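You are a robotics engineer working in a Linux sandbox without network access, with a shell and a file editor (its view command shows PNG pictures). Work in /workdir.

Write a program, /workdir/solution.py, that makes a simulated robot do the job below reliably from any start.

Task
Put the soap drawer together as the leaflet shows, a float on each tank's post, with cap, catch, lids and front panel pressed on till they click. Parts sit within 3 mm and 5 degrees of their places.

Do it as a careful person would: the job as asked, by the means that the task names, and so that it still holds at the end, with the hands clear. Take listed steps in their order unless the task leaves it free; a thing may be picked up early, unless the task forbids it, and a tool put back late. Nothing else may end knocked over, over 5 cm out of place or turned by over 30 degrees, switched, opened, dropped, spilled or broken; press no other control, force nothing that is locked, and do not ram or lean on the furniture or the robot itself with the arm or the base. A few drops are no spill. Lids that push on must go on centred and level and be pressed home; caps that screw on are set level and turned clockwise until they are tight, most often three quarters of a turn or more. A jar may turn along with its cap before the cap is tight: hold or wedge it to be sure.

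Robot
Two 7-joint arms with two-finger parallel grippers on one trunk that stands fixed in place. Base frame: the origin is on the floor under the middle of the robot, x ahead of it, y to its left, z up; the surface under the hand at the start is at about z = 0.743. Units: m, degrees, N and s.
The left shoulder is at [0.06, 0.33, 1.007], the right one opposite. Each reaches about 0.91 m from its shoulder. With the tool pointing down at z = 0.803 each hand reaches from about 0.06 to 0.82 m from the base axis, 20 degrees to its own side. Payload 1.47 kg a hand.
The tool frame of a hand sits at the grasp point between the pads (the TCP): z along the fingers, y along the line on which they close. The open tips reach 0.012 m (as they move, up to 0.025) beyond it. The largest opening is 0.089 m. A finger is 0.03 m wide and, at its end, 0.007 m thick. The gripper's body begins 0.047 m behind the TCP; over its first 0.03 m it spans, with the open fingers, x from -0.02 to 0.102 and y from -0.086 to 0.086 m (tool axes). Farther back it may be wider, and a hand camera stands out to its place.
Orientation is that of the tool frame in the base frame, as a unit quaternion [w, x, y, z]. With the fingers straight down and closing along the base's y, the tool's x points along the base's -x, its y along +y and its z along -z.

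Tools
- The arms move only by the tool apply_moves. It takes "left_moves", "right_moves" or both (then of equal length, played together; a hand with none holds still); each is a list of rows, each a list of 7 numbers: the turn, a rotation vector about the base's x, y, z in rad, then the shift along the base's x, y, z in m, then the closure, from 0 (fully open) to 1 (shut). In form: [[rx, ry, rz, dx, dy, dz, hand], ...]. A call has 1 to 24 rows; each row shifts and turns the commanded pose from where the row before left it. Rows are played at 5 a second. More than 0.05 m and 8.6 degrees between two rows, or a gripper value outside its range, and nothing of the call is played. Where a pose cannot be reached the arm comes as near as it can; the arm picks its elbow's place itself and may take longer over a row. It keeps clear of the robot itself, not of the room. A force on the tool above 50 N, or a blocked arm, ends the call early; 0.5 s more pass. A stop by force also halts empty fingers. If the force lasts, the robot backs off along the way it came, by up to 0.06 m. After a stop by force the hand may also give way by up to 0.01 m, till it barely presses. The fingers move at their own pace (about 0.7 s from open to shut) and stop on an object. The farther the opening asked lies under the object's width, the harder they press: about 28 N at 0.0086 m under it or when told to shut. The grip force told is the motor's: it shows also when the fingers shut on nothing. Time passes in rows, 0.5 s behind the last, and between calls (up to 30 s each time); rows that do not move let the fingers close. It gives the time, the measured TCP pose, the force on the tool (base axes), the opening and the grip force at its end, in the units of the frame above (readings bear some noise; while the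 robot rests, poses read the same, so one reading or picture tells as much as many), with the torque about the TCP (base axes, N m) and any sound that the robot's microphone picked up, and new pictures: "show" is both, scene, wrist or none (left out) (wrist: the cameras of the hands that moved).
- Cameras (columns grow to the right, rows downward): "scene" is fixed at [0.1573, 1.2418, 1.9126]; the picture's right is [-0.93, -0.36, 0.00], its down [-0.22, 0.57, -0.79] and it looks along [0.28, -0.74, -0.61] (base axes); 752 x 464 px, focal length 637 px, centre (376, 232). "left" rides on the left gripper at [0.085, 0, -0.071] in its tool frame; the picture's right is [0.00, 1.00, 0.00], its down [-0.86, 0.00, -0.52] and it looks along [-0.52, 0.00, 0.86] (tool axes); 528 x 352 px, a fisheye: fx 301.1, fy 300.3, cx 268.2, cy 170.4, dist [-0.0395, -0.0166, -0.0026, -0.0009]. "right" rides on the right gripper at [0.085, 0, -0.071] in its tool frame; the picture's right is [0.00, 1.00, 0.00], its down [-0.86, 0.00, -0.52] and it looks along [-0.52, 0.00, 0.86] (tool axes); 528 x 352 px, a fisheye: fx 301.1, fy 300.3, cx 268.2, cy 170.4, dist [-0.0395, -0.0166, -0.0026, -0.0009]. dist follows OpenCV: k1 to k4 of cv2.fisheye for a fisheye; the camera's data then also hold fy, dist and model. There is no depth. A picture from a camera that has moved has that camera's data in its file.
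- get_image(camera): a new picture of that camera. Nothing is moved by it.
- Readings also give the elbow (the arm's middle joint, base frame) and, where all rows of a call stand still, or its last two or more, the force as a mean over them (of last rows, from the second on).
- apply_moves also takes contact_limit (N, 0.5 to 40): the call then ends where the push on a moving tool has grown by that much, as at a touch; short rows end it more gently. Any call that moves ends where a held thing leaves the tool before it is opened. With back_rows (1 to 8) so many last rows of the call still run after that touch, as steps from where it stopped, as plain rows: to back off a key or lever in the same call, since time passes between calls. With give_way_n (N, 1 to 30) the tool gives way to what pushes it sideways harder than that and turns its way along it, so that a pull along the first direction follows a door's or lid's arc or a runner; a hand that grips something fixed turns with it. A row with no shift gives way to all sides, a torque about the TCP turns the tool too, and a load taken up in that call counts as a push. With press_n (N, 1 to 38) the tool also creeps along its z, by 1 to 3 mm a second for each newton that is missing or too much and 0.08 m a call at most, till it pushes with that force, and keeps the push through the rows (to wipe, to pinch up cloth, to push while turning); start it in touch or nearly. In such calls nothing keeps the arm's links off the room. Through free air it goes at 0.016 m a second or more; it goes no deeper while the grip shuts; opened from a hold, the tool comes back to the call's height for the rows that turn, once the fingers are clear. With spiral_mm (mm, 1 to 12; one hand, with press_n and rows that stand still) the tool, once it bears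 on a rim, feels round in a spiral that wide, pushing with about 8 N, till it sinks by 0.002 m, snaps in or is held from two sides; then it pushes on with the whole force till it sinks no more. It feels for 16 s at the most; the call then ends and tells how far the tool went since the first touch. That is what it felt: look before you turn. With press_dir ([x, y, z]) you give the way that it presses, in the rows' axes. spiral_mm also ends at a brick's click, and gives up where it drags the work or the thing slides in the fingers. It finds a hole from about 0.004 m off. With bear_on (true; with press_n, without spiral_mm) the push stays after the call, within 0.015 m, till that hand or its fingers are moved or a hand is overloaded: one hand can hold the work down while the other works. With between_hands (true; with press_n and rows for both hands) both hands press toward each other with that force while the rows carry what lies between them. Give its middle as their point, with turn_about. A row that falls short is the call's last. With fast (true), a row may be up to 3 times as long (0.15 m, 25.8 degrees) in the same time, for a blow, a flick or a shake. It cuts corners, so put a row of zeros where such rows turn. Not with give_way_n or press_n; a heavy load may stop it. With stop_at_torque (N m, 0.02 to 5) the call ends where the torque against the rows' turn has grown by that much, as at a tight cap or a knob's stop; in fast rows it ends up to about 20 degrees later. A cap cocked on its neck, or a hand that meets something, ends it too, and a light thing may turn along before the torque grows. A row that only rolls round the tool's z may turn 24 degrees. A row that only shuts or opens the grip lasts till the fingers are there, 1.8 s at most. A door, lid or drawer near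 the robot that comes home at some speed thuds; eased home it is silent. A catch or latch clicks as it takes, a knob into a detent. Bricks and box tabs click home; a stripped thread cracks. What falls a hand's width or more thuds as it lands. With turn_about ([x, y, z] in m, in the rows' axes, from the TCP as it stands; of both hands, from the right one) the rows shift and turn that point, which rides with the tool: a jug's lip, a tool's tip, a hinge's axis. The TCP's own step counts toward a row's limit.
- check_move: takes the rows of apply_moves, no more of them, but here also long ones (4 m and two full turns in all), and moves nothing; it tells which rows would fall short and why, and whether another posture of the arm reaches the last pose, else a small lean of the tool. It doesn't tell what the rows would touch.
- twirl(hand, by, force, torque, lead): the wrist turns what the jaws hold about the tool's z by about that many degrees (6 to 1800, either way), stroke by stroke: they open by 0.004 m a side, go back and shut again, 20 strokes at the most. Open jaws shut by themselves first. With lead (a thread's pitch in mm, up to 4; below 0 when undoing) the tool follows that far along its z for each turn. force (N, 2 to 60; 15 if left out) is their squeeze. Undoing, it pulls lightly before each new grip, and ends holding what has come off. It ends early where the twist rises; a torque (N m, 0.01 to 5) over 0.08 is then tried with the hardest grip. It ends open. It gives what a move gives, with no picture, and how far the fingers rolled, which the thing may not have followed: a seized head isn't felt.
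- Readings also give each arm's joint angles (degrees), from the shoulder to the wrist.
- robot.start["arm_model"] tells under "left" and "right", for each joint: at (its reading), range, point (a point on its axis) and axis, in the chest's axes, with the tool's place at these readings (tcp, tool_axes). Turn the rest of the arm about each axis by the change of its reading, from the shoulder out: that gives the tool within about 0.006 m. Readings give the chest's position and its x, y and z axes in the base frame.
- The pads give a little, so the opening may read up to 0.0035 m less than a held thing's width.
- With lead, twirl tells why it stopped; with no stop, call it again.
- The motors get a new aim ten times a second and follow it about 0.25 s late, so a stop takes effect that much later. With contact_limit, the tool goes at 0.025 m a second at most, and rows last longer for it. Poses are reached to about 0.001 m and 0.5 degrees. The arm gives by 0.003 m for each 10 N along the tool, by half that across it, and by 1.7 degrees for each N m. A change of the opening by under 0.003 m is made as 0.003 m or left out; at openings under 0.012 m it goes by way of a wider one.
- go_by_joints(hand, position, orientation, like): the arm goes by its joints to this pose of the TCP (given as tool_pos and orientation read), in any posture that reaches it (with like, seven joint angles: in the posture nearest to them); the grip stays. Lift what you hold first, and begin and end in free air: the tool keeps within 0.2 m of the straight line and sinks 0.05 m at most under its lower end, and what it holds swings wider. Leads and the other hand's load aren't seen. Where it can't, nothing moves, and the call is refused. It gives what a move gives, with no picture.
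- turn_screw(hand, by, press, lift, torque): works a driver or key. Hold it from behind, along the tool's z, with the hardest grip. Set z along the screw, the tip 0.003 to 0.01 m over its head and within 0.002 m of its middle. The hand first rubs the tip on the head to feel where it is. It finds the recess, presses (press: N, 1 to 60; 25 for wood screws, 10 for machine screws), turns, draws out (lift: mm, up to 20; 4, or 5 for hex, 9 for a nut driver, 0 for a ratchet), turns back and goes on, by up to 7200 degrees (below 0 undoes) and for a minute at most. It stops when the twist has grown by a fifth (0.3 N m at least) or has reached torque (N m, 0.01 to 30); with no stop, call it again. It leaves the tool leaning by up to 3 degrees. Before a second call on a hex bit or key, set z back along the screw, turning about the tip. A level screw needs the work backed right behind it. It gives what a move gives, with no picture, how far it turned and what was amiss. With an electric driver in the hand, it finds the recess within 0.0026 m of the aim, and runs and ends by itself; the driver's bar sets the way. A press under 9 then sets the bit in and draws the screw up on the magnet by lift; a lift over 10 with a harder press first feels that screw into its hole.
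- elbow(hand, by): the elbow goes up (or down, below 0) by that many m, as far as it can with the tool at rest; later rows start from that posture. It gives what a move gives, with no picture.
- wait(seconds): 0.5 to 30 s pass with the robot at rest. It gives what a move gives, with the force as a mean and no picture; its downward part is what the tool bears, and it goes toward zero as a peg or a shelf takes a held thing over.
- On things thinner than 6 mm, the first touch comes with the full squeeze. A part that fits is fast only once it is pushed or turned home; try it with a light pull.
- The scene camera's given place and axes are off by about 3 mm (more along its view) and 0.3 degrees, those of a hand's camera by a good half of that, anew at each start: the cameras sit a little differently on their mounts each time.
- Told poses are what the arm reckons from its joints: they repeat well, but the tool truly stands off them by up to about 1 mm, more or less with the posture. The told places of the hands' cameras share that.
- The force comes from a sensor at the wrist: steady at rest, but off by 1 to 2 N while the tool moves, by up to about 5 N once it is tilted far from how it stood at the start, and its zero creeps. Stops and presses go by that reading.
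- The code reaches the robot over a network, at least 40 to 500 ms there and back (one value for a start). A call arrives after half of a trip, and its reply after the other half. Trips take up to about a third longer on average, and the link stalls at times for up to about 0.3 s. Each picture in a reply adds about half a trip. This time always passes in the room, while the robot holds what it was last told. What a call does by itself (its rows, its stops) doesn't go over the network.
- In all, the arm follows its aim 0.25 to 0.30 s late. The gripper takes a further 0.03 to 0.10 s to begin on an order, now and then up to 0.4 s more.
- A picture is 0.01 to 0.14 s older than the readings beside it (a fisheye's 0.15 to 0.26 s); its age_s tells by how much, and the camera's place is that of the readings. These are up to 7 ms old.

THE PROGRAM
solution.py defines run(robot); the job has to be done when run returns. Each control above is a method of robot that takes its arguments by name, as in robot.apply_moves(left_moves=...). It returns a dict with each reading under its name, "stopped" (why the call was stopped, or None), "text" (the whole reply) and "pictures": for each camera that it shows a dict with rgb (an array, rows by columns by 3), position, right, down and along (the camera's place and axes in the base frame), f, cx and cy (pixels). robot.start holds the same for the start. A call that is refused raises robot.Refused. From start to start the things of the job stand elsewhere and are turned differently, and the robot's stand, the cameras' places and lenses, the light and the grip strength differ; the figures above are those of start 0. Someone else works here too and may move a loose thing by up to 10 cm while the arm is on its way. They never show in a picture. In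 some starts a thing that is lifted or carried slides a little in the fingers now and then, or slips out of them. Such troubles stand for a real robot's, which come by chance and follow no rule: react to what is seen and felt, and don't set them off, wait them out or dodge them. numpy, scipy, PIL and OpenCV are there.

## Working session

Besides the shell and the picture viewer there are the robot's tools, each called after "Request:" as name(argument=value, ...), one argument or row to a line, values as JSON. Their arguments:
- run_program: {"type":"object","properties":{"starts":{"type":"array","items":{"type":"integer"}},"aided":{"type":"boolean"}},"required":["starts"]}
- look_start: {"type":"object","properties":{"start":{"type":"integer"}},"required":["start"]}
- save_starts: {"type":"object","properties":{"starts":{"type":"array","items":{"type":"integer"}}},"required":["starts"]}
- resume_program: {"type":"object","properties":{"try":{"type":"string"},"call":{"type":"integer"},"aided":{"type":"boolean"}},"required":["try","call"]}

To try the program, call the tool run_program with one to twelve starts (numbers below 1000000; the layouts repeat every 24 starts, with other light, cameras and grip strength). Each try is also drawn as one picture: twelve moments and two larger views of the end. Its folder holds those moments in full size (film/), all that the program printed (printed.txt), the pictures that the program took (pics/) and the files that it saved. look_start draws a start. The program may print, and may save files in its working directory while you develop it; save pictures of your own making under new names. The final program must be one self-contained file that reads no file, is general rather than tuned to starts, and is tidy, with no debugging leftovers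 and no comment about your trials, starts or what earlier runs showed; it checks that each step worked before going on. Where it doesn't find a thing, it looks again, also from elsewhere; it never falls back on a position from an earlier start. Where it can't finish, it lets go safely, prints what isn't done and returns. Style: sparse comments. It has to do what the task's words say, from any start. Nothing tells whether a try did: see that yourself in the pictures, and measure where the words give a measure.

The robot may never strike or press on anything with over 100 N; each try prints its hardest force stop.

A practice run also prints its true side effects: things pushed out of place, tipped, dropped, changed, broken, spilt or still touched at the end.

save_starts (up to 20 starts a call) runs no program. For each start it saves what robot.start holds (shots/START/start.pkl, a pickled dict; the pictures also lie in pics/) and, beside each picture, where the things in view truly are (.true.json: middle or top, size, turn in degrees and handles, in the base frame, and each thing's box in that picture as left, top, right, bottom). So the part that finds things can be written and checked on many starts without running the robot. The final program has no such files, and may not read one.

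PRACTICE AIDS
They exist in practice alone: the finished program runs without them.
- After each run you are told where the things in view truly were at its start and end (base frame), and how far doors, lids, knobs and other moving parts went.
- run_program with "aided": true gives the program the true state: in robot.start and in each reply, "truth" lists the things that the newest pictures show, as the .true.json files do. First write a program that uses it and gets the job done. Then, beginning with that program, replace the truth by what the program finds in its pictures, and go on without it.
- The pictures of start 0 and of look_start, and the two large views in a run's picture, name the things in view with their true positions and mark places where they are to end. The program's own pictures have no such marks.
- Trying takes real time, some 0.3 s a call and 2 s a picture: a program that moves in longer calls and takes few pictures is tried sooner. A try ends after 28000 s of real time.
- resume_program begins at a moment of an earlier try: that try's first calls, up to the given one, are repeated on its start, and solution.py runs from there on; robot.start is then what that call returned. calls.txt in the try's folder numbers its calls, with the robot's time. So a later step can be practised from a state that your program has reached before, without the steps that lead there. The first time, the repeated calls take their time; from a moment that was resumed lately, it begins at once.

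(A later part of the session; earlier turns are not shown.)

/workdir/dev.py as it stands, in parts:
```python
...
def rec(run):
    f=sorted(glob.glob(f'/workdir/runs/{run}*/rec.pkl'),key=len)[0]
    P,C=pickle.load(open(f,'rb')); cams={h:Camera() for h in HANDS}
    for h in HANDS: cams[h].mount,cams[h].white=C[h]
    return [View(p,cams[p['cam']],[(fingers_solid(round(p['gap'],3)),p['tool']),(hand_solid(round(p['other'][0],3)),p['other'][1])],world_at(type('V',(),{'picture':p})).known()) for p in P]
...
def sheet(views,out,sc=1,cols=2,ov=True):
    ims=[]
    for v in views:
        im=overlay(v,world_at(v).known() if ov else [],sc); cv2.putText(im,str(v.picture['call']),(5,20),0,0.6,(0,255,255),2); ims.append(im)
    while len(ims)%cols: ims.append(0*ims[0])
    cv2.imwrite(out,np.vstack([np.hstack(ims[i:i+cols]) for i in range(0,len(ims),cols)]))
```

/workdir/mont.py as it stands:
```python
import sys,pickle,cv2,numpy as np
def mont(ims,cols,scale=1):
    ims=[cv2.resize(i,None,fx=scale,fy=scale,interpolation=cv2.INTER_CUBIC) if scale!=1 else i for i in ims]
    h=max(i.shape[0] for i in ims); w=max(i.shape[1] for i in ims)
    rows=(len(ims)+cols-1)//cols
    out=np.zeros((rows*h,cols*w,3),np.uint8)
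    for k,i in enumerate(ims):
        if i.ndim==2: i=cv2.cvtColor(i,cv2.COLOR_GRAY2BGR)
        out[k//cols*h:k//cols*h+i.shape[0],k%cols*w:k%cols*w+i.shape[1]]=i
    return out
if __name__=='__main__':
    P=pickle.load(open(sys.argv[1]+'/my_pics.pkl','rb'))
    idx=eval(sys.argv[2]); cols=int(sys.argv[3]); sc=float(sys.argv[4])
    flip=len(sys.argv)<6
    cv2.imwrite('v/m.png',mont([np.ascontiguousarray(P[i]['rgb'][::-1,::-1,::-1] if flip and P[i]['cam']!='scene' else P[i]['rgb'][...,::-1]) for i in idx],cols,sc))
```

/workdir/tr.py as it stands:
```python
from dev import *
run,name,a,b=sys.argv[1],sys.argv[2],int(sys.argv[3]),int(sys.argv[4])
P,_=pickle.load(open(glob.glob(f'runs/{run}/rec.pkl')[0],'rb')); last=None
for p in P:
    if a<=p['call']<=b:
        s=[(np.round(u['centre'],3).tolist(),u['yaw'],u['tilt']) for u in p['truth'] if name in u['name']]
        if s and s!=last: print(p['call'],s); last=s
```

```bash
cd /workdir && cat > lg.sh <<'E'
#!/bin/bash
grep -v photo runs/$1/log.txt | awk -v a=$2 -v b=$3 '$1>=a && $1<=b' | grep -E "${4:-.}" | sed 's/## Trying again: the/##/' | cut -c1-${5:-125}
E
./lg.sh 012_start28 385 470 'PLAN|##|TRUTH|confirm|sink|spiral|behind'; python3 tr.py 012_start28 'pink soft' 385 480; echo; ./lg.sh 012_start27 320 560 'PLAN|##|TRUTH|confirm|sink|spiral|>'; python3 tr.py 012_start27 'pink soft' 320 560
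```

```text
385 behind pink tank 0.98 129 0.56 0.02
395 ## Trying again: DROP pink tank.
406 PLAN pink tank 5.62 right seat air tilts 15 7 w 58.00
408 behind pink tank 0.88 167 0.58 0.08
431 TRUTH rel [0.2 0.2 -1.6] drawer [-1.0 -0.7 1.3] yaw -179 tilt 180
435 sink [-0.3 0.1 -1.0] [-0.7 0.5 -0.5]
439 confirm 0.93 106 [1.0 -0.2 0.5] 0.84
439 TRUTH rel [0.2 0.1 0.4] drawer [-1.1 -0.4 1.1] yaw -179 tilt 180
439 PLAN float of the blue tank 1.56 left seat  tilts 0 0 w 28.00
441 behind float of the blue tank 0.95 68 1.12 0.00
449 ## float of the blue tank slipped out of the fingers.
462 PLAN float of the blue tank 10.86 left table air tilts 7 False w 28.00
466 behind float of the blue tank 0.87 67 1.23 0.34
385 [([0.611, -0.261, 0.764], -94.0, 0)]
398 [([0.602, -0.256, 0.759], 85.0, 90)]
417 [([0.548, -0.014, 0.915], 90.0, 128)]
420 [([0.549, -0.014, 0.915], 90.0, 128)]
431 [([0.605, -0.142, 0.854], 89.0, 180)]
439 [([0.604, -0.143, 0.771], 89.0, 180)]

329 PLAN blue tank 3.33 left seat  tilts 43 7 w 49.00
341 TRUTH rel [-0.4 -0.1 -0.5] drawer [0 0 0.7] yaw 0 tilt 0
346 sink [0 -0.2 34.6] [-0.5 -0.3 0.6]
347 spiral [5.4 5.8 -0.7] [-6.3 2.7 8.1]
349 sink [5.5 5.7 -0.1] [-3.6 -0.2 1.5]
353 confirm 0.97 115 [0.2 -0.1 0.1] 0.51
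353 TRUTH rel [-0.1 -0.1 0.2] drawer [-0.7 -0.2 0.7] yaw 0 tilt 0
353 PLAN pink tank 0.26 right seat  tilts 0 0 w 49.00
366 ## Trying again: DROP pink tank.
391 PLAN pink tank 5.61 right seat air tilts 8 0 w 58.00
417 TRUTH rel [0.1 0.8 -0.9] drawer [-0.8 -0.5 1.0] yaw -179 tilt 178
422 sink [0.4 0.3 35.8] [-0.3 0.3 1.4]
423    > it sank and bears again, or is held from two sides; the comm 
423 spiral [-0.8 2.9 -1.5] [-1.6 0.8 2.7]
425 sink [-0.7 3.1 -0.7] [-0.5 0.6 1.5]
429 confirm 0.91 117 [1.1 -0.3 0.7] 0.18
429 TRUTH rel [-0.5 0 0.4] drawer [-0.9 -0.3 0.7] yaw -180 tilt 180
429 PLAN float of the blue tank 1.56 left seat  tilts 0 0 w 28.00
440 ## Trying again: DROP float of the blue tank.
462 PLAN float of the blue tank 7.94 left table  tilts 34 15 w 28.00
478 PLAN float of the blue tank 1.56 left seat  tilts 0 0 w 28.00
489 TRUTH rel [0.2 -0.5 0.5] drawer [-1.1 0.6 0.5] yaw -41 tilt 0
494 sink [0.6 -0.2 12.3] [-0.3 0.6 1.2]
498 confirm 0.89 30 [-0.2 0.5 0.4] 0.06
498 TRUTH rel [0.6 0.4 -1.1] drawer [-1.0 0.6 0.5] yaw -43 tilt 0
498 PLAN float of the pink tank 0.97 right seat  tilts 0 0 w 28.00
510    >  thud
511 ## Trying again: DROP float of the pink tank.
522 PLAN float of the pink tank 2.10 right seat  tilts 8 8 w 28.00
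533 TRUTH rel [0.5 -0.1 -0.1] drawer [-0.6 0.4 0.6] yaw -139 tilt 179
538 sink [3.4 2.2 53.3] [-1.1 -0.8 2.6]
539 spiral [4.4 -1.5 53.5] [1.9 3.2 7.2]
541 sink [2.9 -3.8 53.0] [-0.1 0.2 1.8]
551 TRUTH rel [-0.4 -0.3 0.4] drawer [-0.3 0.4 0.5] yaw -136 tilt 179
555    > the force on the tool passed its limit at 53 N (the readings 
556 sink [1.0 0.8 55.6] [-0.2 -0.1 0.9]
557 spiral [1.8 -2.7 55.7] [1.3 3.0 6.3]
559 sink [0.5 -6.2 55.6] [0.2 0 0.9]
321 [([0.575, -0.162, 0.762], -99.0, 0)]
369 [([0.634, -0.129, 0.759], 5.0, 90)]
403 [([0.563, -0.008, 0.907], 117.0, 131)]
406 [([0.564, -0.008, 0.907], 117.0, 131)]
417 [([0.631, -0.024, 0.85], 84.0, 178)]
429 [([0.63, -0.021, 0.769], 83.0, 180)]
533 [([0.63, -0.02, 0.769], 83.0, 180)]
544 [([0.63, -0.021, 0.769], 83.0, 180)]
```

```bash
cd /workdir && python3 - <<'E'
from dev import *
S=[]
for run,calls in (('012_start28',(406,408)),('012_start27',(391,393,394))):
    V=rec(run); S+=[v for v in V if v.picture['call'] in calls][:2]
for run,c in (('012_start31',405),('012_start41',365),('012_start29',606),('012_start34',815)):
    V=rec(run); S+=[[v for v in V if v.picture['call']<=c][-1]]
sheet(S,'v/a.png',1,3)
E
./lg.sh 012_start31 381 410 'drag|PLAN' | head -3;  ./lg.sh 012_start41 348 370 'drag|PLAN' | head -2; ./lg.sh 012_start29 586 610 'drag|PLAN' | head -2; ./lg.sh 012_start34 785 830 'drag|PLAN|##' | head -4
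```

```text
369 drag [0.0 8.0 0]
369 drag [0.0 8.0 0]
607 drag [0 -16.0 0]
607 drag [4.0 -6.9 0]
785 ## Trying again: DROP blue lid.
805 PLAN blue lid 0.00 left seat  tilts 1 0 w 31.60
829 drag [0.0 0 0]
829 ## fingers cannot get at the pink lid.
```

View /workdir/v/a.png

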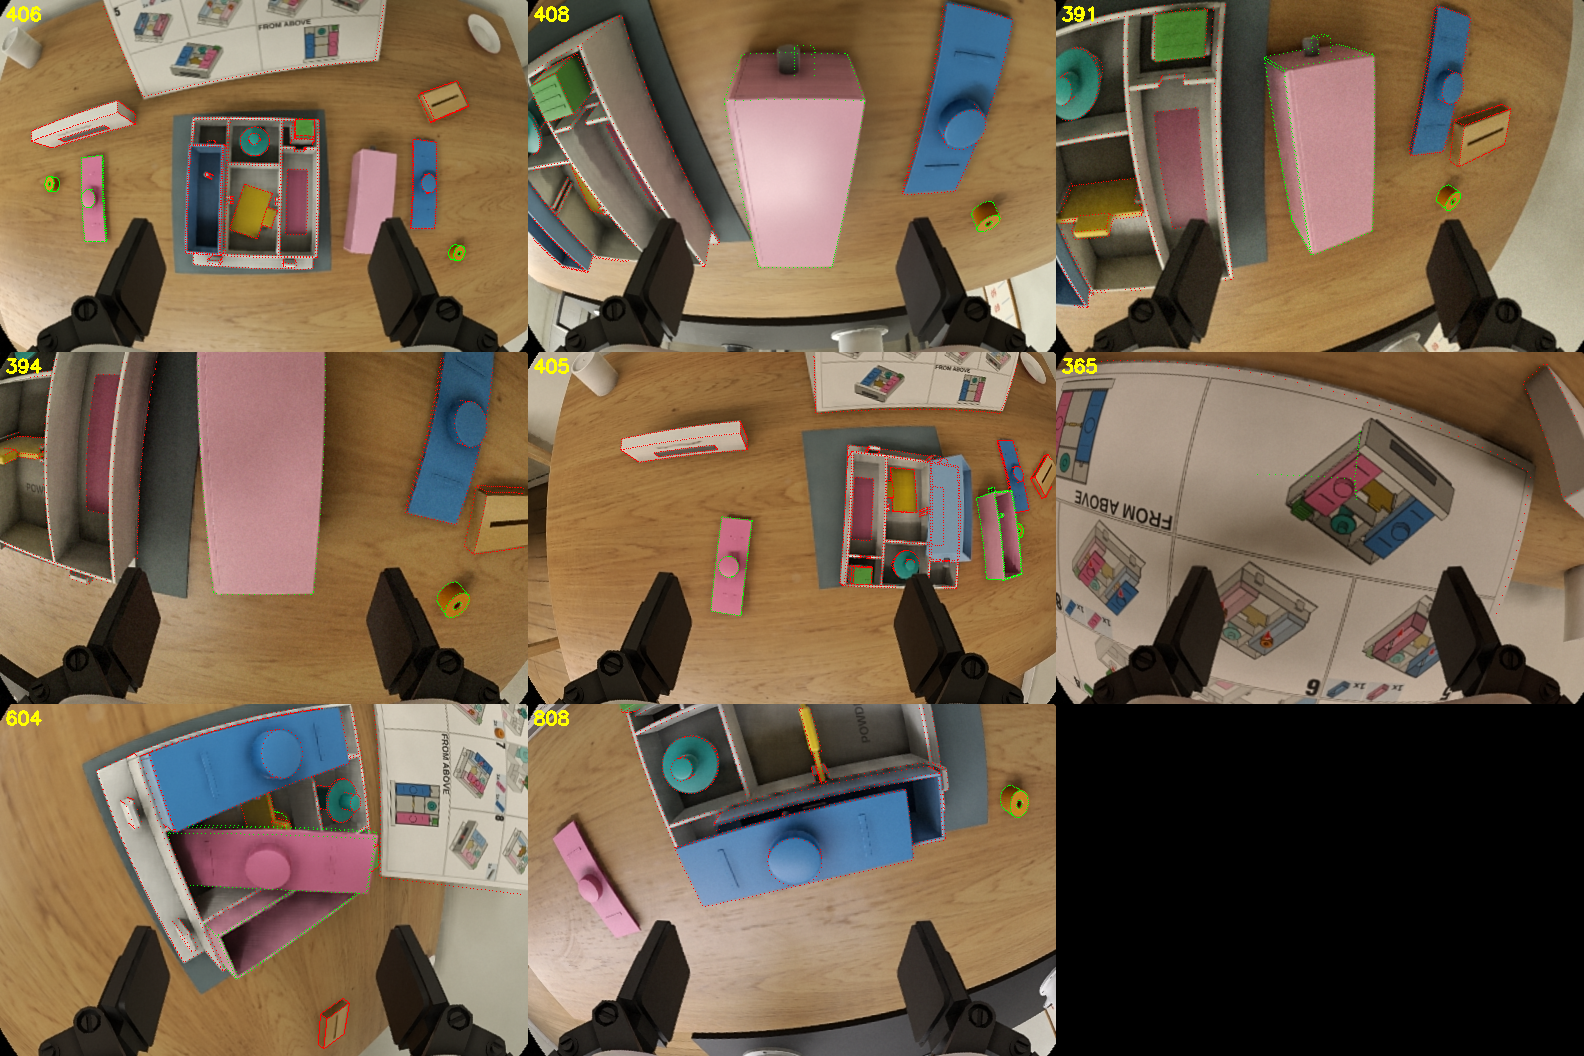

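```bash
cd /workdir && ls && wc -l src/*.py hook*.py && cat src/10_geometry.py src/20_parts.py src/30_arm.py
```

```text
build.sh
chk.py
colstat.py
dev.py
dimfit.py
drops.py
ed.py
exp_survey.py
hook.py
hook_drop.py
layouts.py
lg.sh
mont.py
old
pics
runs
shots
slips.py
solution.py
src
start0
t_drop.py
t_find.py
t_obs.py
t_one.py
t_plan.py
t_plan1.py
t_survey.py
tr.py
v
xlib.py
  203 src/10_geometry.py
  121 src/20_parts.py
  177 src/30_arm.py
  377 src/40_vision.py
  289 src/50_plan.py
  310 src/60_bench.py
  344 src/70_job.py
   47 hook.py
   24 hook_drop.py
 1892 total
"""Put the soap drawer together: cap, catch, flap, tanks, floats, lids, front panel."""
import contextlib
import copy
import functools
import itertools

import cv2
import numpy as np
from scipy.ndimage import maximum_filter1d
from scipy.spatial.transform import Rotation

MM = 0.001
UP = np.array([0.0, 0.0, 1.0])
HANDS = ('left', 'right')


# ---------------------------------------------------------------- poses (4 x 4)

def unit(v):
    v = np.asarray(v, float)
    return v / np.maximum(np.linalg.norm(v, axis=-1, keepdims=True), 1e-12)


def dot(a, b):
    return (a * b).sum(-1)


def ramp(value, low, high):
    return np.clip((value - low) / (high - low), 0, 1)


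def grid(*axes):
    return np.stack(np.meshgrid(*axes, indexing='ij'), -1).reshape(-1, len(axes))


def wrap(degrees):
    return (degrees + 180) % 360 - 180


def pose(R=np.eye(3), p=(0, 0, 0)):
    T = np.zeros(np.broadcast_shapes(R.shape[:-2], np.shape(p)[:-1]) + (4, 4))
    T[..., :3, :3], T[..., :3, 3], T[..., 3, 3] = R, p, 1
    return T


def shift(x, y, z):
    return pose(p=(x, y, z))


def spin(rotvec):
    return pose(Rotation.from_rotvec(rotvec).as_matrix())


def turn(axis, degrees):
    return spin(np.multiply.outer(np.radians(degrees), np.eye(3)['xyz'.index(axis)]))


def about(point, T):
    return pose(p=point) @ T @ pose(p=-np.asarray(point))


def inv(T):
    return np.linalg.inv(T)


def carry(T, points):
    place = T[:3, 3] if T.ndim == 2 else T[..., None, :3, 3]
    return points @ np.swapaxes(T[..., :3, :3], -1, -2) + place


def moved(T, step):
    T = T.copy()
    T[..., :3, 3] += step
    return T


def nudge(x, pivot=(0, 0, 0)):
    """A turn by x[3:] about the pivot and a shift by x[:3]."""
    return moved(about(pivot, spin(x[..., 3:])), x[..., :3])


def rotvec(R):
    return Rotation.from_matrix(R[:3, :3]).as_rotvec()


def apart(A, B):
    """Distance and angle in degrees between two poses."""
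    cos = ((A[..., :3, :3] * B[..., :3, :3]).sum((-1, -2)) - 1) / 2
    return np.linalg.norm(A[..., :3, 3] - B[..., :3, 3], axis=-1), np.degrees(np.arccos(np.clip(cos, -1, 1)))


def heading(T):
    return np.degrees(np.arctan2(T[1, 0], T[0, 0]))


def lean(T):
    return np.degrees(np.arccos(np.clip(T[..., 2, 2], -1, 1)))


def swing(a, b):
    """The shortest rotation vector that takes direction a to b."""
    axis = np.cross(a, b)
    return unit(axis) * np.arctan2(np.linalg.norm(axis), a @ b)


# ---------------------------------------------------------------- solids

def box(x0, x1, y0, y1, z0, z1):
    return (min(x0, x1), min(y0, y1), z0), (max(x0, x1), max(y0, y1), z1), False


def rod(x, y, radius, z0, z1):
    return (x - radius, y - radius, z0), (x + radius, y + radius, z1), True


def pair(x0, x1, *rest):
    return [box(x0, x1, *rest), box(-x0, -x1, *rest)]


class Solid:
    """A union of boxes and upright rods, given in mm, with sample points on its edges and on flat marks."""

    def __init__(self, pieces, step=3.0, marks=()):
        every = list(pieces) + list(marks)
        self.count = len(pieces)
        self.lo = np.array([p[0] for p in every]) * MM
        self.hi = np.array([p[1] for p in every]) * MM
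        self.round = np.array([p[2] for p in every])
        self.mid, self.half = (self.lo + self.hi) / 2, (self.hi - self.lo) / 2
        self.centre = (self.lo.min(0) + self.hi.max(0)) / 2
        self.radius = np.linalg.norm(self.hi.max(0) - self.centre)
        self.step = step * MM
        points, ways, owner = map(np.concatenate, zip(*(self._edges(k) for k in range(len(every)))))
        across = np.where(np.abs(ways[:, 2:]) > 0.5, [1.0, 0, 0], np.cross(ways, UP))
        third = np.cross(ways, across)
        filled = sum(self.distance(points + 0.15 * MM * (a * across + b * third)) < 0
                     for a in (-1, 1) for b in (-1, 1))
        keep = (filled == 1) | (owner >= self.count)
        keep = np.flatnonzero(keep)[np.unique(points[keep].round(6), axis=0, return_index=True)[1]]
        self.points, self.ways = points[keep], ways[keep]

    def _along(self, k, axis):
        n = int(round(2 * self.half[k, axis] / self.step))
        return ((np.arange(n) + 0.5) / max(n, 1) * 2 - 1)[:, None] * np.eye(3)[axis] * self.half[k]

    def _edges(self, k):
        points, ways = [], []
        if self.round[k]:
            a = np.linspace(0, 2 * np.pi, max(12, int(2 * np.pi * self.half[k, 0] / self.step)), endpoint=False)
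            for z in (-1, 1):
                points.append(self.mid[k] + np.c_[np.cos(a), np.sin(a), 0 * a + z] * self.half[k])
                ways.append(np.c_[-np.sin(a), np.cos(a), 0 * a])
        else:
            for axis in range(3):
                for signs in itertools.product((-1, 1), repeat=2):
                    line = self.mid[k] + np.insert(signs, axis, 0) * self.half[k] + self._along(k, axis)
                    points.append(line)
                    ways.append(0 * line + np.eye(3)[axis])
        points = np.concatenate(points)
        return points, np.concatenate(ways), np.full(len(points), k)

    def distance(self, points):
        """Signed distance from points to the solid."""
        least = np.full(points.shape[:-1], np.inf)
        for k in range(self.count):
            d = np.abs(points - self.mid[k])
            x, y, z = (d[..., i] - self.half[k, i] for i in range(3))
            if self.round[k]:
                x, y = np.hypot(d[..., 0], d[..., 1]) - self.half[k, 0], -1.0
            outside = np.sqrt(np.maximum(x, 0) ** 2 + np.maximum(y, 0) ** 2 + np.maximum(z, 0) ** 2)
            least = np.minimum(least, outside + np.minimum(np.maximum(np.maximum(x, y), z), 0))
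        return least

    def depth(self, eye, rays, grow=0.0):
        """How far each unit ray from the eye goes till it meets the solid."""
        eye, rays = np.moveaxis(eye, -1, 0).astype(np.float32), np.moveaxis(rays, -1, 0).astype(np.float32, 'C')
        slope = 1 / np.where(rays == 0, np.float32(1e-9), rays)
        nearest = np.full(rays.shape[1:], np.inf, np.float32)
        for k in range(self.count):
            half = (self.half[k] + grow).tolist()
            o = [eye[i] - float(self.mid[k, i]) for i in range(3)]
            spans = [(-o[i] * slope[i], half[i] * np.abs(slope[i])) for i in range(2 * self.round[k], 3)]
            if self.round[k]:
                flat = rays[0] ** 2 + rays[1] ** 2 + 1e-12
                chord = flat * half[0] ** 2 - (rays[0] * o[1] - rays[1] * o[0]) ** 2
                spans.append((-(rays[0] * o[0] + rays[1] * o[1]) / flat, np.sign(chord) * np.sqrt(np.abs(chord)) / flat))
            enter = functools.reduce(np.maximum, [middle - width for middle, width in spans])
            leave = functools.reduce(np.minimum, [middle + width for middle, width in spans])
            nearest = np.where((enter < leave) & (leave > 0), np.minimum(nearest, enter), nearest)
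        return nearest

    def outline(self, eye):
        """The edge points seen from the eye, and the directions of their edges."""
        found = [(self.points, self.ways)]
        for k in np.flatnonzero(self.round[:self.count]):
            o, r = (eye - self.mid[k])[:2], self.half[k, 0]
            if np.linalg.norm(o) > 1.05 * r:
                for a in np.arctan2(o[1], o[0]) + np.array([-1, 1]) * np.arccos(r / np.linalg.norm(o)):
                    line = self.mid[k] + r * np.array([np.cos(a), np.sin(a), 0]) + self._along(k, 2)
                    found.append((line, 0 * line + UP))
        points, ways = map(np.concatenate, zip(*found))
        seen = self.depth(eye, unit(points - eye), -0.1 * MM) > np.linalg.norm(points - eye, axis=1)
        return points[seen], ways[seen]


# ---------------------------------------------------------------- the parts
# Each part's frame has its origin in the middle of its underside, y toward the back of the drawer.

ONE = np.eye(4)[None]
HALF_TURN = turn('z', [0, 180])
ROUND = turn('z', np.arange(0, 360, 15))
FLIPS = np.array([np.eye(4)] + [turn(axis, 180) for axis in 'zxy'])
FACES = np.r_[turn('x', [0, 90, -90, 180]), turn('y', [90, -90])]


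class Kind:
    """solid: all its edges; hull: its coloured outline; rests: how it can lie on a table, upright first;
    same: turns that change nothing; twins: turns that change only details;
    handles: (piece, axis along which the fingers close, how unwelcome)."""

    def __init__(self, pieces, hull=None, marks=(), rests=ONE, same=ONE, twins=ONE, handles=(), clicks=False):
        self.hull = Solid(hull or pieces, 6.0)
        self.solid = Solid(pieces, 1.5 + 20 * self.hull.radius, marks)
        self.centre, self.radius = self.hull.centre, self.hull.radius
        self.same, self.twins = same, about(self.centre, twins)
        self.handles, self.clicks = handles, clicks
        self.rests = np.array([self.grounded(R @ shift(*-self.centre), 0) for R in rests])

    def grounded(self, T, level):
        return moved(T, UP * (level - carry(T, self.solid.points)[:, 2].min()))


FLOOR, RIM = 4.3, 42.2
DRAWER = Kind(
    [box(-93, 93, -112, 112, 0, FLOOR), box(-93, 93, 109, 112, 0, RIM), box(-93, 93, -87.7, -85.1, 0, RIM),
     box(-39, 39, 42.2, 45, 0, RIM), rod(0, 77, 4.75, 0, 29.5), box(53.2, 87, 82.4, 110, 0, 36),
     box(65.1, 75.1, 90.5, 100.5, 30, 48)]
    + pair(90.1, 93, -87.7, 112, 0, RIM) + pair(37.2, 39.9, -87, 111, 0, RIM)
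    + pair(38, 92, 67.2, 70, 0, 22) + pair(38, 57.8, 67.2, 70, 0, RIM) + pair(72.1, 92, 67.2, 70, 0, RIM)
    + pair(46.1, 64.2, -102.8, -96.8, 0, 34) + pair(32, 38, -12.75, -9.5, 0, 41.5) + pair(32, 38, -5.9, -2.55, 0, 41.5),
    hull=[box(-93, 93, -112, 112, 0, FLOOR), box(-93, 93, -87.7, 112, 0, RIM)],
    marks=pair(49.2, 81, -57.6, 42.3, FLOOR, FLOOR),
    handles=[(box(-20, 20, 42.2, 45, 22, RIM), 1, 0)] + [(wall, 0, 0.3) for wall in pair(90.1, 93, -30, 50, 22, RIM)]
    + [(box(-20, 20, 109, 112, 22, RIM), 1, 0.6), (box(-20, 20, -87.7, -85.1, 22, RIM), 1, 0.6)])
CAP = Kind(
    [rod(0, 0, 11.6, 0, 35), rod(0, 0, 21, 34.3, 37), rod(0, 0, 7.8, 36, 52)],
    rests=turn('x', [0, 74.7, 132, 180]), same=ROUND, clicks=True,
    handles=[(rod(0, 0, 7.8, 37, 52), 0, 0), (rod(0, 0, 11.6, 0, 34), 0, 0.3), (box(-9, 9, 13, 22, 34.3, 37), 2, 3)])
CATCH = Kind(
    [box(-13, 13, -12, 12, 0, 19)],
    rests=FACES, same=HALF_TURN, twins=np.r_[FACES, turn('z', 90) @ FACES].transpose(0, 2, 1), clicks=True,
    handles=[(box(-13, 13, -12, 12, 0, 19), axis, 0) for axis in range(3)])
FLAP_PLATE, FLAP_TAB = box(-36.5, 36.5, -1.3, 1.3, 0, 45), box(-14, 14, -3, 3, 44, 60)
FLAP = Kind(
    [FLAP_PLATE, FLAP_TAB], rests=turn('x', [0, 88]), same=HALF_TURN,
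    handles=[(FLAP_TAB, 1, 0), (FLAP_TAB, 0, 0.6), (FLAP_PLATE, 1, 1), (FLAP_PLATE, 0, 1.5),
             (box(-14, 14, -1.3, 1.3, 0, 60), 2, 2.5)])
TANK_BODY = box(-24.5, 24.5, -75.5, 75.5, 0, 58)
TANK_SIDES = pair(22.3, 24.5, -75.5, 75.5, 0, 58)
TANK_ENDS = [box(-24.5, 24.5, s * 73.3, s * 75.5, 0, 58) for s in (-1, 1)]
TANK = Kind(
    [box(-24.5, 24.5, -75.5, 75.5, 0, 2.5), rod(0, 35, 3, 1, 42.7), box(-5, 5, 75, 87.5, 20, 29)] + TANK_SIDES + TANK_ENDS,
    hull=[TANK_BODY], rests=turn('y', [0, 90, -90, 180]), twins=FLIPS,
    handles=[(TANK_BODY, 0, 0), (TANK_BODY, 2, 2)] + [(wall, 0, 2.5) for wall in TANK_SIDES]
    + [(wall, 1, 2.5) for wall in TANK_ENDS])
FLOAT = Kind(
    [rod(0, 0, 14, 0, 18)], marks=[rod(0, 0, 4.2, 0, 18)], rests=turn('x', [0, 90, 180]),
    same=np.r_[ROUND, about((0, 0, 9 * MM), turn('x', 180)) @ ROUND],
    handles=[(rod(0, 0, 14, 0, 18), 0, 0)])
LID_PLATE, LID_KNOB = box(-24.5, 24.5, -75.5, 75.5, 6, 8.7), rod(0, 0, 15.8, 8, 22)
LID = Kind(
    [box(-22, 22, -73, 73, 0, 7), LID_PLATE, LID_KNOB], rests=turn('y', [0, 180]), same=HALF_TURN, clicks=True,
    handles=[(LID_KNOB, 0, 0), (LID_PLATE, 0, 3)])
PANEL_BODY = box(-103, 103, -10.2, 10.2, 0, 70)
PANEL = Kind(
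    [PANEL_BODY], marks=[box(-55, 55, -10.2, -10.2, 12, 34)] + pair(45.5, 64.5, -3.5, 3.5, 0, 0),
    rests=turn('x', [0, 90, -90, 180]), twins=FLIPS, clicks=True,
    handles=[(PANEL_BODY, 1, 0), (PANEL_BODY, 2, 0.5)])
STAND = Kind([box(-50, 50, -27, 27, 0, 16)])
LEAFLET = Kind([box(-210, 210, 0, 5, z, z + 27) for z in range(0, 297, 27)])

MAT = 3 * MM
SLOT_FLOOR = 4 * MM
LEAFLET_LEAN = turn('x', -27)

# In the leaflet's order: name, kind, colour, what it goes on, its place there and the length of its way in (mm).
STEPS = [
    ('siphon cap', CAP, 'teal', 'drawer', (0, 77, FLOOR), 25),
    ('release catch', CATCH, 'green', 'drawer', (70.1, 95.5, 36), 12),
    ('powder flap', FLAP, 'yellow', 'drawer', (0, -7.7, FLOOR), 38),
    ('blue tank', TANK, 'blue', 'drawer', (-65, -8.9, FLOOR), 38),
    ('pink tank', TANK, 'pink', 'drawer', (65, -8.9, FLOOR), 38),
    ('float of the blue tank', FLOAT, 'orange', 'blue tank', (0, 35, 2.5), 40),
    ('float of the pink tank', FLOAT, 'orange', 'pink tank', (0, 35, 2.5), 40),
    ('blue lid', LID, 'blue', 'blue tank', (0, 0, 52), 6),
    ('pink lid', LID, 'pink', 'pink tank', (0, 0, 52), 6),
    ('front panel', PANEL, 'white', 'drawer', (0, -99.8, 5.3), 29),
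]


class Thing:
    def __init__(self, name, kind, colour, base=None, place=(0, 0, 0), way_in=0):
        self.name, self.kind, self.colour, self.base = name, kind, colour, base
        self.place, self.way_in = shift(*np.multiply(place, MM)), way_in * MM
        self.pose, self.sigma = None, ON_TABLE
        self.sure = self.mounted = self.clicked = False
        self.pushes = 0

    @property
    def centre(self):
        return carry(self.pose, self.kind.centre)

    @property
    def seat(self):
        return self.base.pose @ self.place

    def off_seat(self, T):
        """How far a pose puts the thing's middle from its place, as a vector, and by how many degrees it is turned."""
        way = carry(T, self.kind.centre) - carry(self.seat, self.kind.centre)
        return way, apart(self.seat @ self.kind.same, T)[1].min()

    @property
    def height(self):
        return self.off_seat(self.pose)[0][2]


# ---------------------------------------------------------------- hands and arms

DOWN = pose(np.diag([-1.0, 1.0, -1.0]))
EYE = pose(np.array([[0, 1, 0], [-0.8556, 0, -0.5177], [-0.5177, 0, 0.8556]]).T, (0.085, 0, -0.071))
SHOULDER = {'left': np.array([0.06, 0.33, 1.007]), 'right': np.array([0.06, -0.33, 1.007])}
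SIDE = {'left': 1, 'right': -1}
OTHER = {'left': 'right', 'right': 'left'}
WIDEST = 0.089


def tip(gap):
    """How far the finger tips reach beyond the TCP."""
    return np.sqrt(0.055 ** 2 - (0.035465 - (WIDEST - gap) / 2) ** 2) - 0.03004


def hand_pieces(gap, play=0.0):
    """The hand in its tool frame; the fingers take up the room to open by play on each side."""
    g, t, p = gap / 2 / MM, tip(gap) / MM, play / MM
    fingers = [box(-x, x, s * (g + y0), s * (g + y1 + p), z0, z1)
               for x, y0, y1, z0, z1 in ((15.3, 0, 6.5, t - 38, t), (12, 1, 12.5, t - 42, t - 9),
                                         (13, 1, 26, -50, t - 42), (7, 20, 48, -85, t - 54)) for s in (-1, 1)]
    return fingers + [box(-27, 27, -50, 50, -62, -47), box(-38, 38, -53, 53, -135, -62),
                      box(-55, -33, -18, 18, -120, -80), box(68, 106, -15, 15, -98, -61),
                      box(38, 75, -8, 8, -135, -88), rod(0, 0, 48, -290, -135)]


@functools.cache
def hand_solid(gap, play=0.0):
    return Solid(hand_pieces(gap, play), 15.0)


@functools.cache
def fingers_solid(gap):
    return Solid(hand_pieces(gap)[:10], 30.0)


@functools.cache
def hand_points(gap, play=0.0):
    return np.r_[Solid(hand_pieces(gap, play)[:4], 4.0).points, hand_solid(gap, play).points]


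def posture(hand, T):
    """Joint angles with the elbow up, and the distance from shoulder to wrist, for tool poses T."""
    x, z = T[..., :3, 0], T[..., :3, 2]
    flange = T[..., :3, 3] - 0.2468 * z - SHOULDER[hand]
    upper, lower = np.hypot(0.293, 0.0525), np.hypot(0.3425, 0.0775)
    upper_crook, lower_crook = np.arctan2(0.0525, 0.293), np.arctan2(0.0775, 0.3425)
    offset = unit(flange * [1, 1, 0])
    offset = unit(offset - z * dot(offset, z)[..., None])
    for _ in range(8):
        wrist = flange - 0.076 * offset
        stretch = np.linalg.norm(wrist, axis=-1)
        out = unit(wrist * [1, 1, 0])
        side = np.cross(UP, out)
        bend = np.arccos(np.clip((stretch ** 2 - upper ** 2 - lower ** 2) / (2 * upper * lower), -1, 1))
        rise = np.arcsin(wrist[..., 2] / stretch) + np.arctan2(lower * np.sin(bend), upper + lower * np.cos(bend))
        slope = (rise - bend - lower_crook)[..., None]
        forearm = out * np.cos(slope) + UP * np.sin(slope)
        hinge = unit(np.cross(forearm, z) + 1e-6 * side)
        hinge = hinge * np.sign(dot(hinge, side))[..., None]
        offset = unit(offset + np.cross(z, hinge))

    def angle(a, b, axis):
        return np.arctan2(dot(np.cross(a, b), axis), dot(a, b))

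    m = -SIDE[hand]
    joints = [m * np.arctan2(out[..., 1], out[..., 0]), np.pi / 2 - rise - upper_crook, 0 * bend,
              bend + upper_crook + lower_crook, m * angle(side, hinge, forearm), angle(forearm, z, hinge),
              m * angle(offset, x, z)]
    return np.degrees(np.stack(joints, -1)), stretch


def strain(hand, T):
    """How awkward tool poses are for the arm; infinite out of reach."""
    q, stretch = posture(hand, T)
    across = (carry(T, np.outer([0, -0.25], UP)) @ [-0.45, -SIDE[hand], 0]).max(-1)
    cost = 0.0
    for value, easy, limit in ((stretch, 0.605, 0.628), (stretch, 0.36, 0.23), (np.abs(q[..., 6]), 125, 166),
                               (q[..., 5], 32, 14), (q[..., 5], 120, 150), (np.abs(q[..., 4]), 55, 85),
                               (across, -0.06, 0.06)):
        part = np.maximum((value - easy) / (limit - easy), 0)
        cost = cost + np.where(part > 1, np.inf, part ** 2)
    return cost


def tilt_and_yaw(T):
    tilt = swing(-UP, T[:3, 2])
    return tilt, heading(spin(-tilt) @ T @ DOWN)


def tool_pose(place, yaw, tilt=(0, 0, 0)):
    return shift(*place) @ spin(tilt) @ turn('z', yaw) @ DOWN


class Link:
    """The robot and its latest readings."""

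    def __init__(self, robot):
        self.robot, self.reading, self.clicks = robot, robot.start, 0

    def call(self, name, **arguments):
        self.reading = getattr(self.robot, name)(**arguments)
        self.clicks += any(sound in str(self.reading.get('heard')) for sound in ('snap', 'click'))
        return self.reading


class Arm:
    def __init__(self, link, hand):
        self.link, self.hand = link, hand
        self.opening = WIDEST

    def read(self, what):
        return np.array(self.link.reading[f'{self.hand}_{what}'], float)

    @property
    def pose(self):
        return pose(Rotation.from_quat(np.roll(self.read('orientation'), -1)).as_matrix(), self.read('tool_pos'))

    @property
    def gap(self):
        return float(self.read('finger_gap'))

    def play(self, rows, **options):
        closure = float(np.clip(1 - self.opening / WIDEST, 0, 1))
        for first in range(0, len(rows), 24):
            moves = [[*map(float, row), closure] for row in rows[first:first + 24]]
            reply = self.link.call('apply_moves', **{f'{self.hand}_moves': moves}, **options)
            if reply['stopped']:
                break
        return reply

    def rest(self, rows=1, **options):
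        return self.play(np.zeros((rows, 6)), **options)

    def follow(self, poses, step=0.045, **options):
        rows, last = [], self.pose
        for T in poses:
            row = np.r_[rotvec(T @ inv(last)), T[:3, 3] - last[:3, 3]]
            n = int(max(np.linalg.norm(row[3:]) / step, np.linalg.norm(row[:3]) / 0.148)) + 1
            rows += [row / n] * n
            last = T
        return self.play(rows, **options)

    def step(self, by, **options):
        return self.follow([moved(self.pose, by)], **options)

    def trim(self, goal, tries=3):
        for _ in range(tries):
            distance, angle = apart(self.pose, goal)
            if distance < 0.35 * MM and angle < 0.25:
                break
            self.follow([goal])

    def open(self, opening):
        self.opening = min(opening, WIDEST)
        return self.rest()

    def blend(self, goal):
        """Poses from here to the goal, rolling the way round that the wrist allows."""
        start = self.pose
        (tilt0, yaw0), (tilt1, yaw1) = tilt_and_yaw(start), tilt_and_yaw(goal)
        way, now = goal[:3, 3] - start[:3, 3], self.read('joint angles')[6]
        options = []
        for roll in wrap(yaw1 - yaw0) + np.array([0, -360, 360]):
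            n = int(max(np.linalg.norm(way) / 0.036, (abs(roll) + np.degrees(np.linalg.norm(tilt1 - tilt0))) / 8)) + 1
            poses = np.array([tool_pose(start[:3, 3] + f * way, yaw0 + f * roll, tilt0 + f * (tilt1 - tilt0))
                              for f in np.linspace(0, 1, n + 1)])
            wrist = np.unwrap(np.r_[now, posture(self.hand, poses)[0][:, 6]], period=360)
            options.append((abs(wrist[-1]), poses))
        return min(options, key=lambda option: option[0])[1]

    def by_joints(self, goal):
        self.link.call('go_by_joints', hand=self.hand, position=goal[:3, 3].tolist(),
                       orientation=np.roll(Rotation.from_matrix(goal[:3, :3]).as_quat(), 1).tolist(),
                       like=posture(self.hand, goal)[0].tolist())
```

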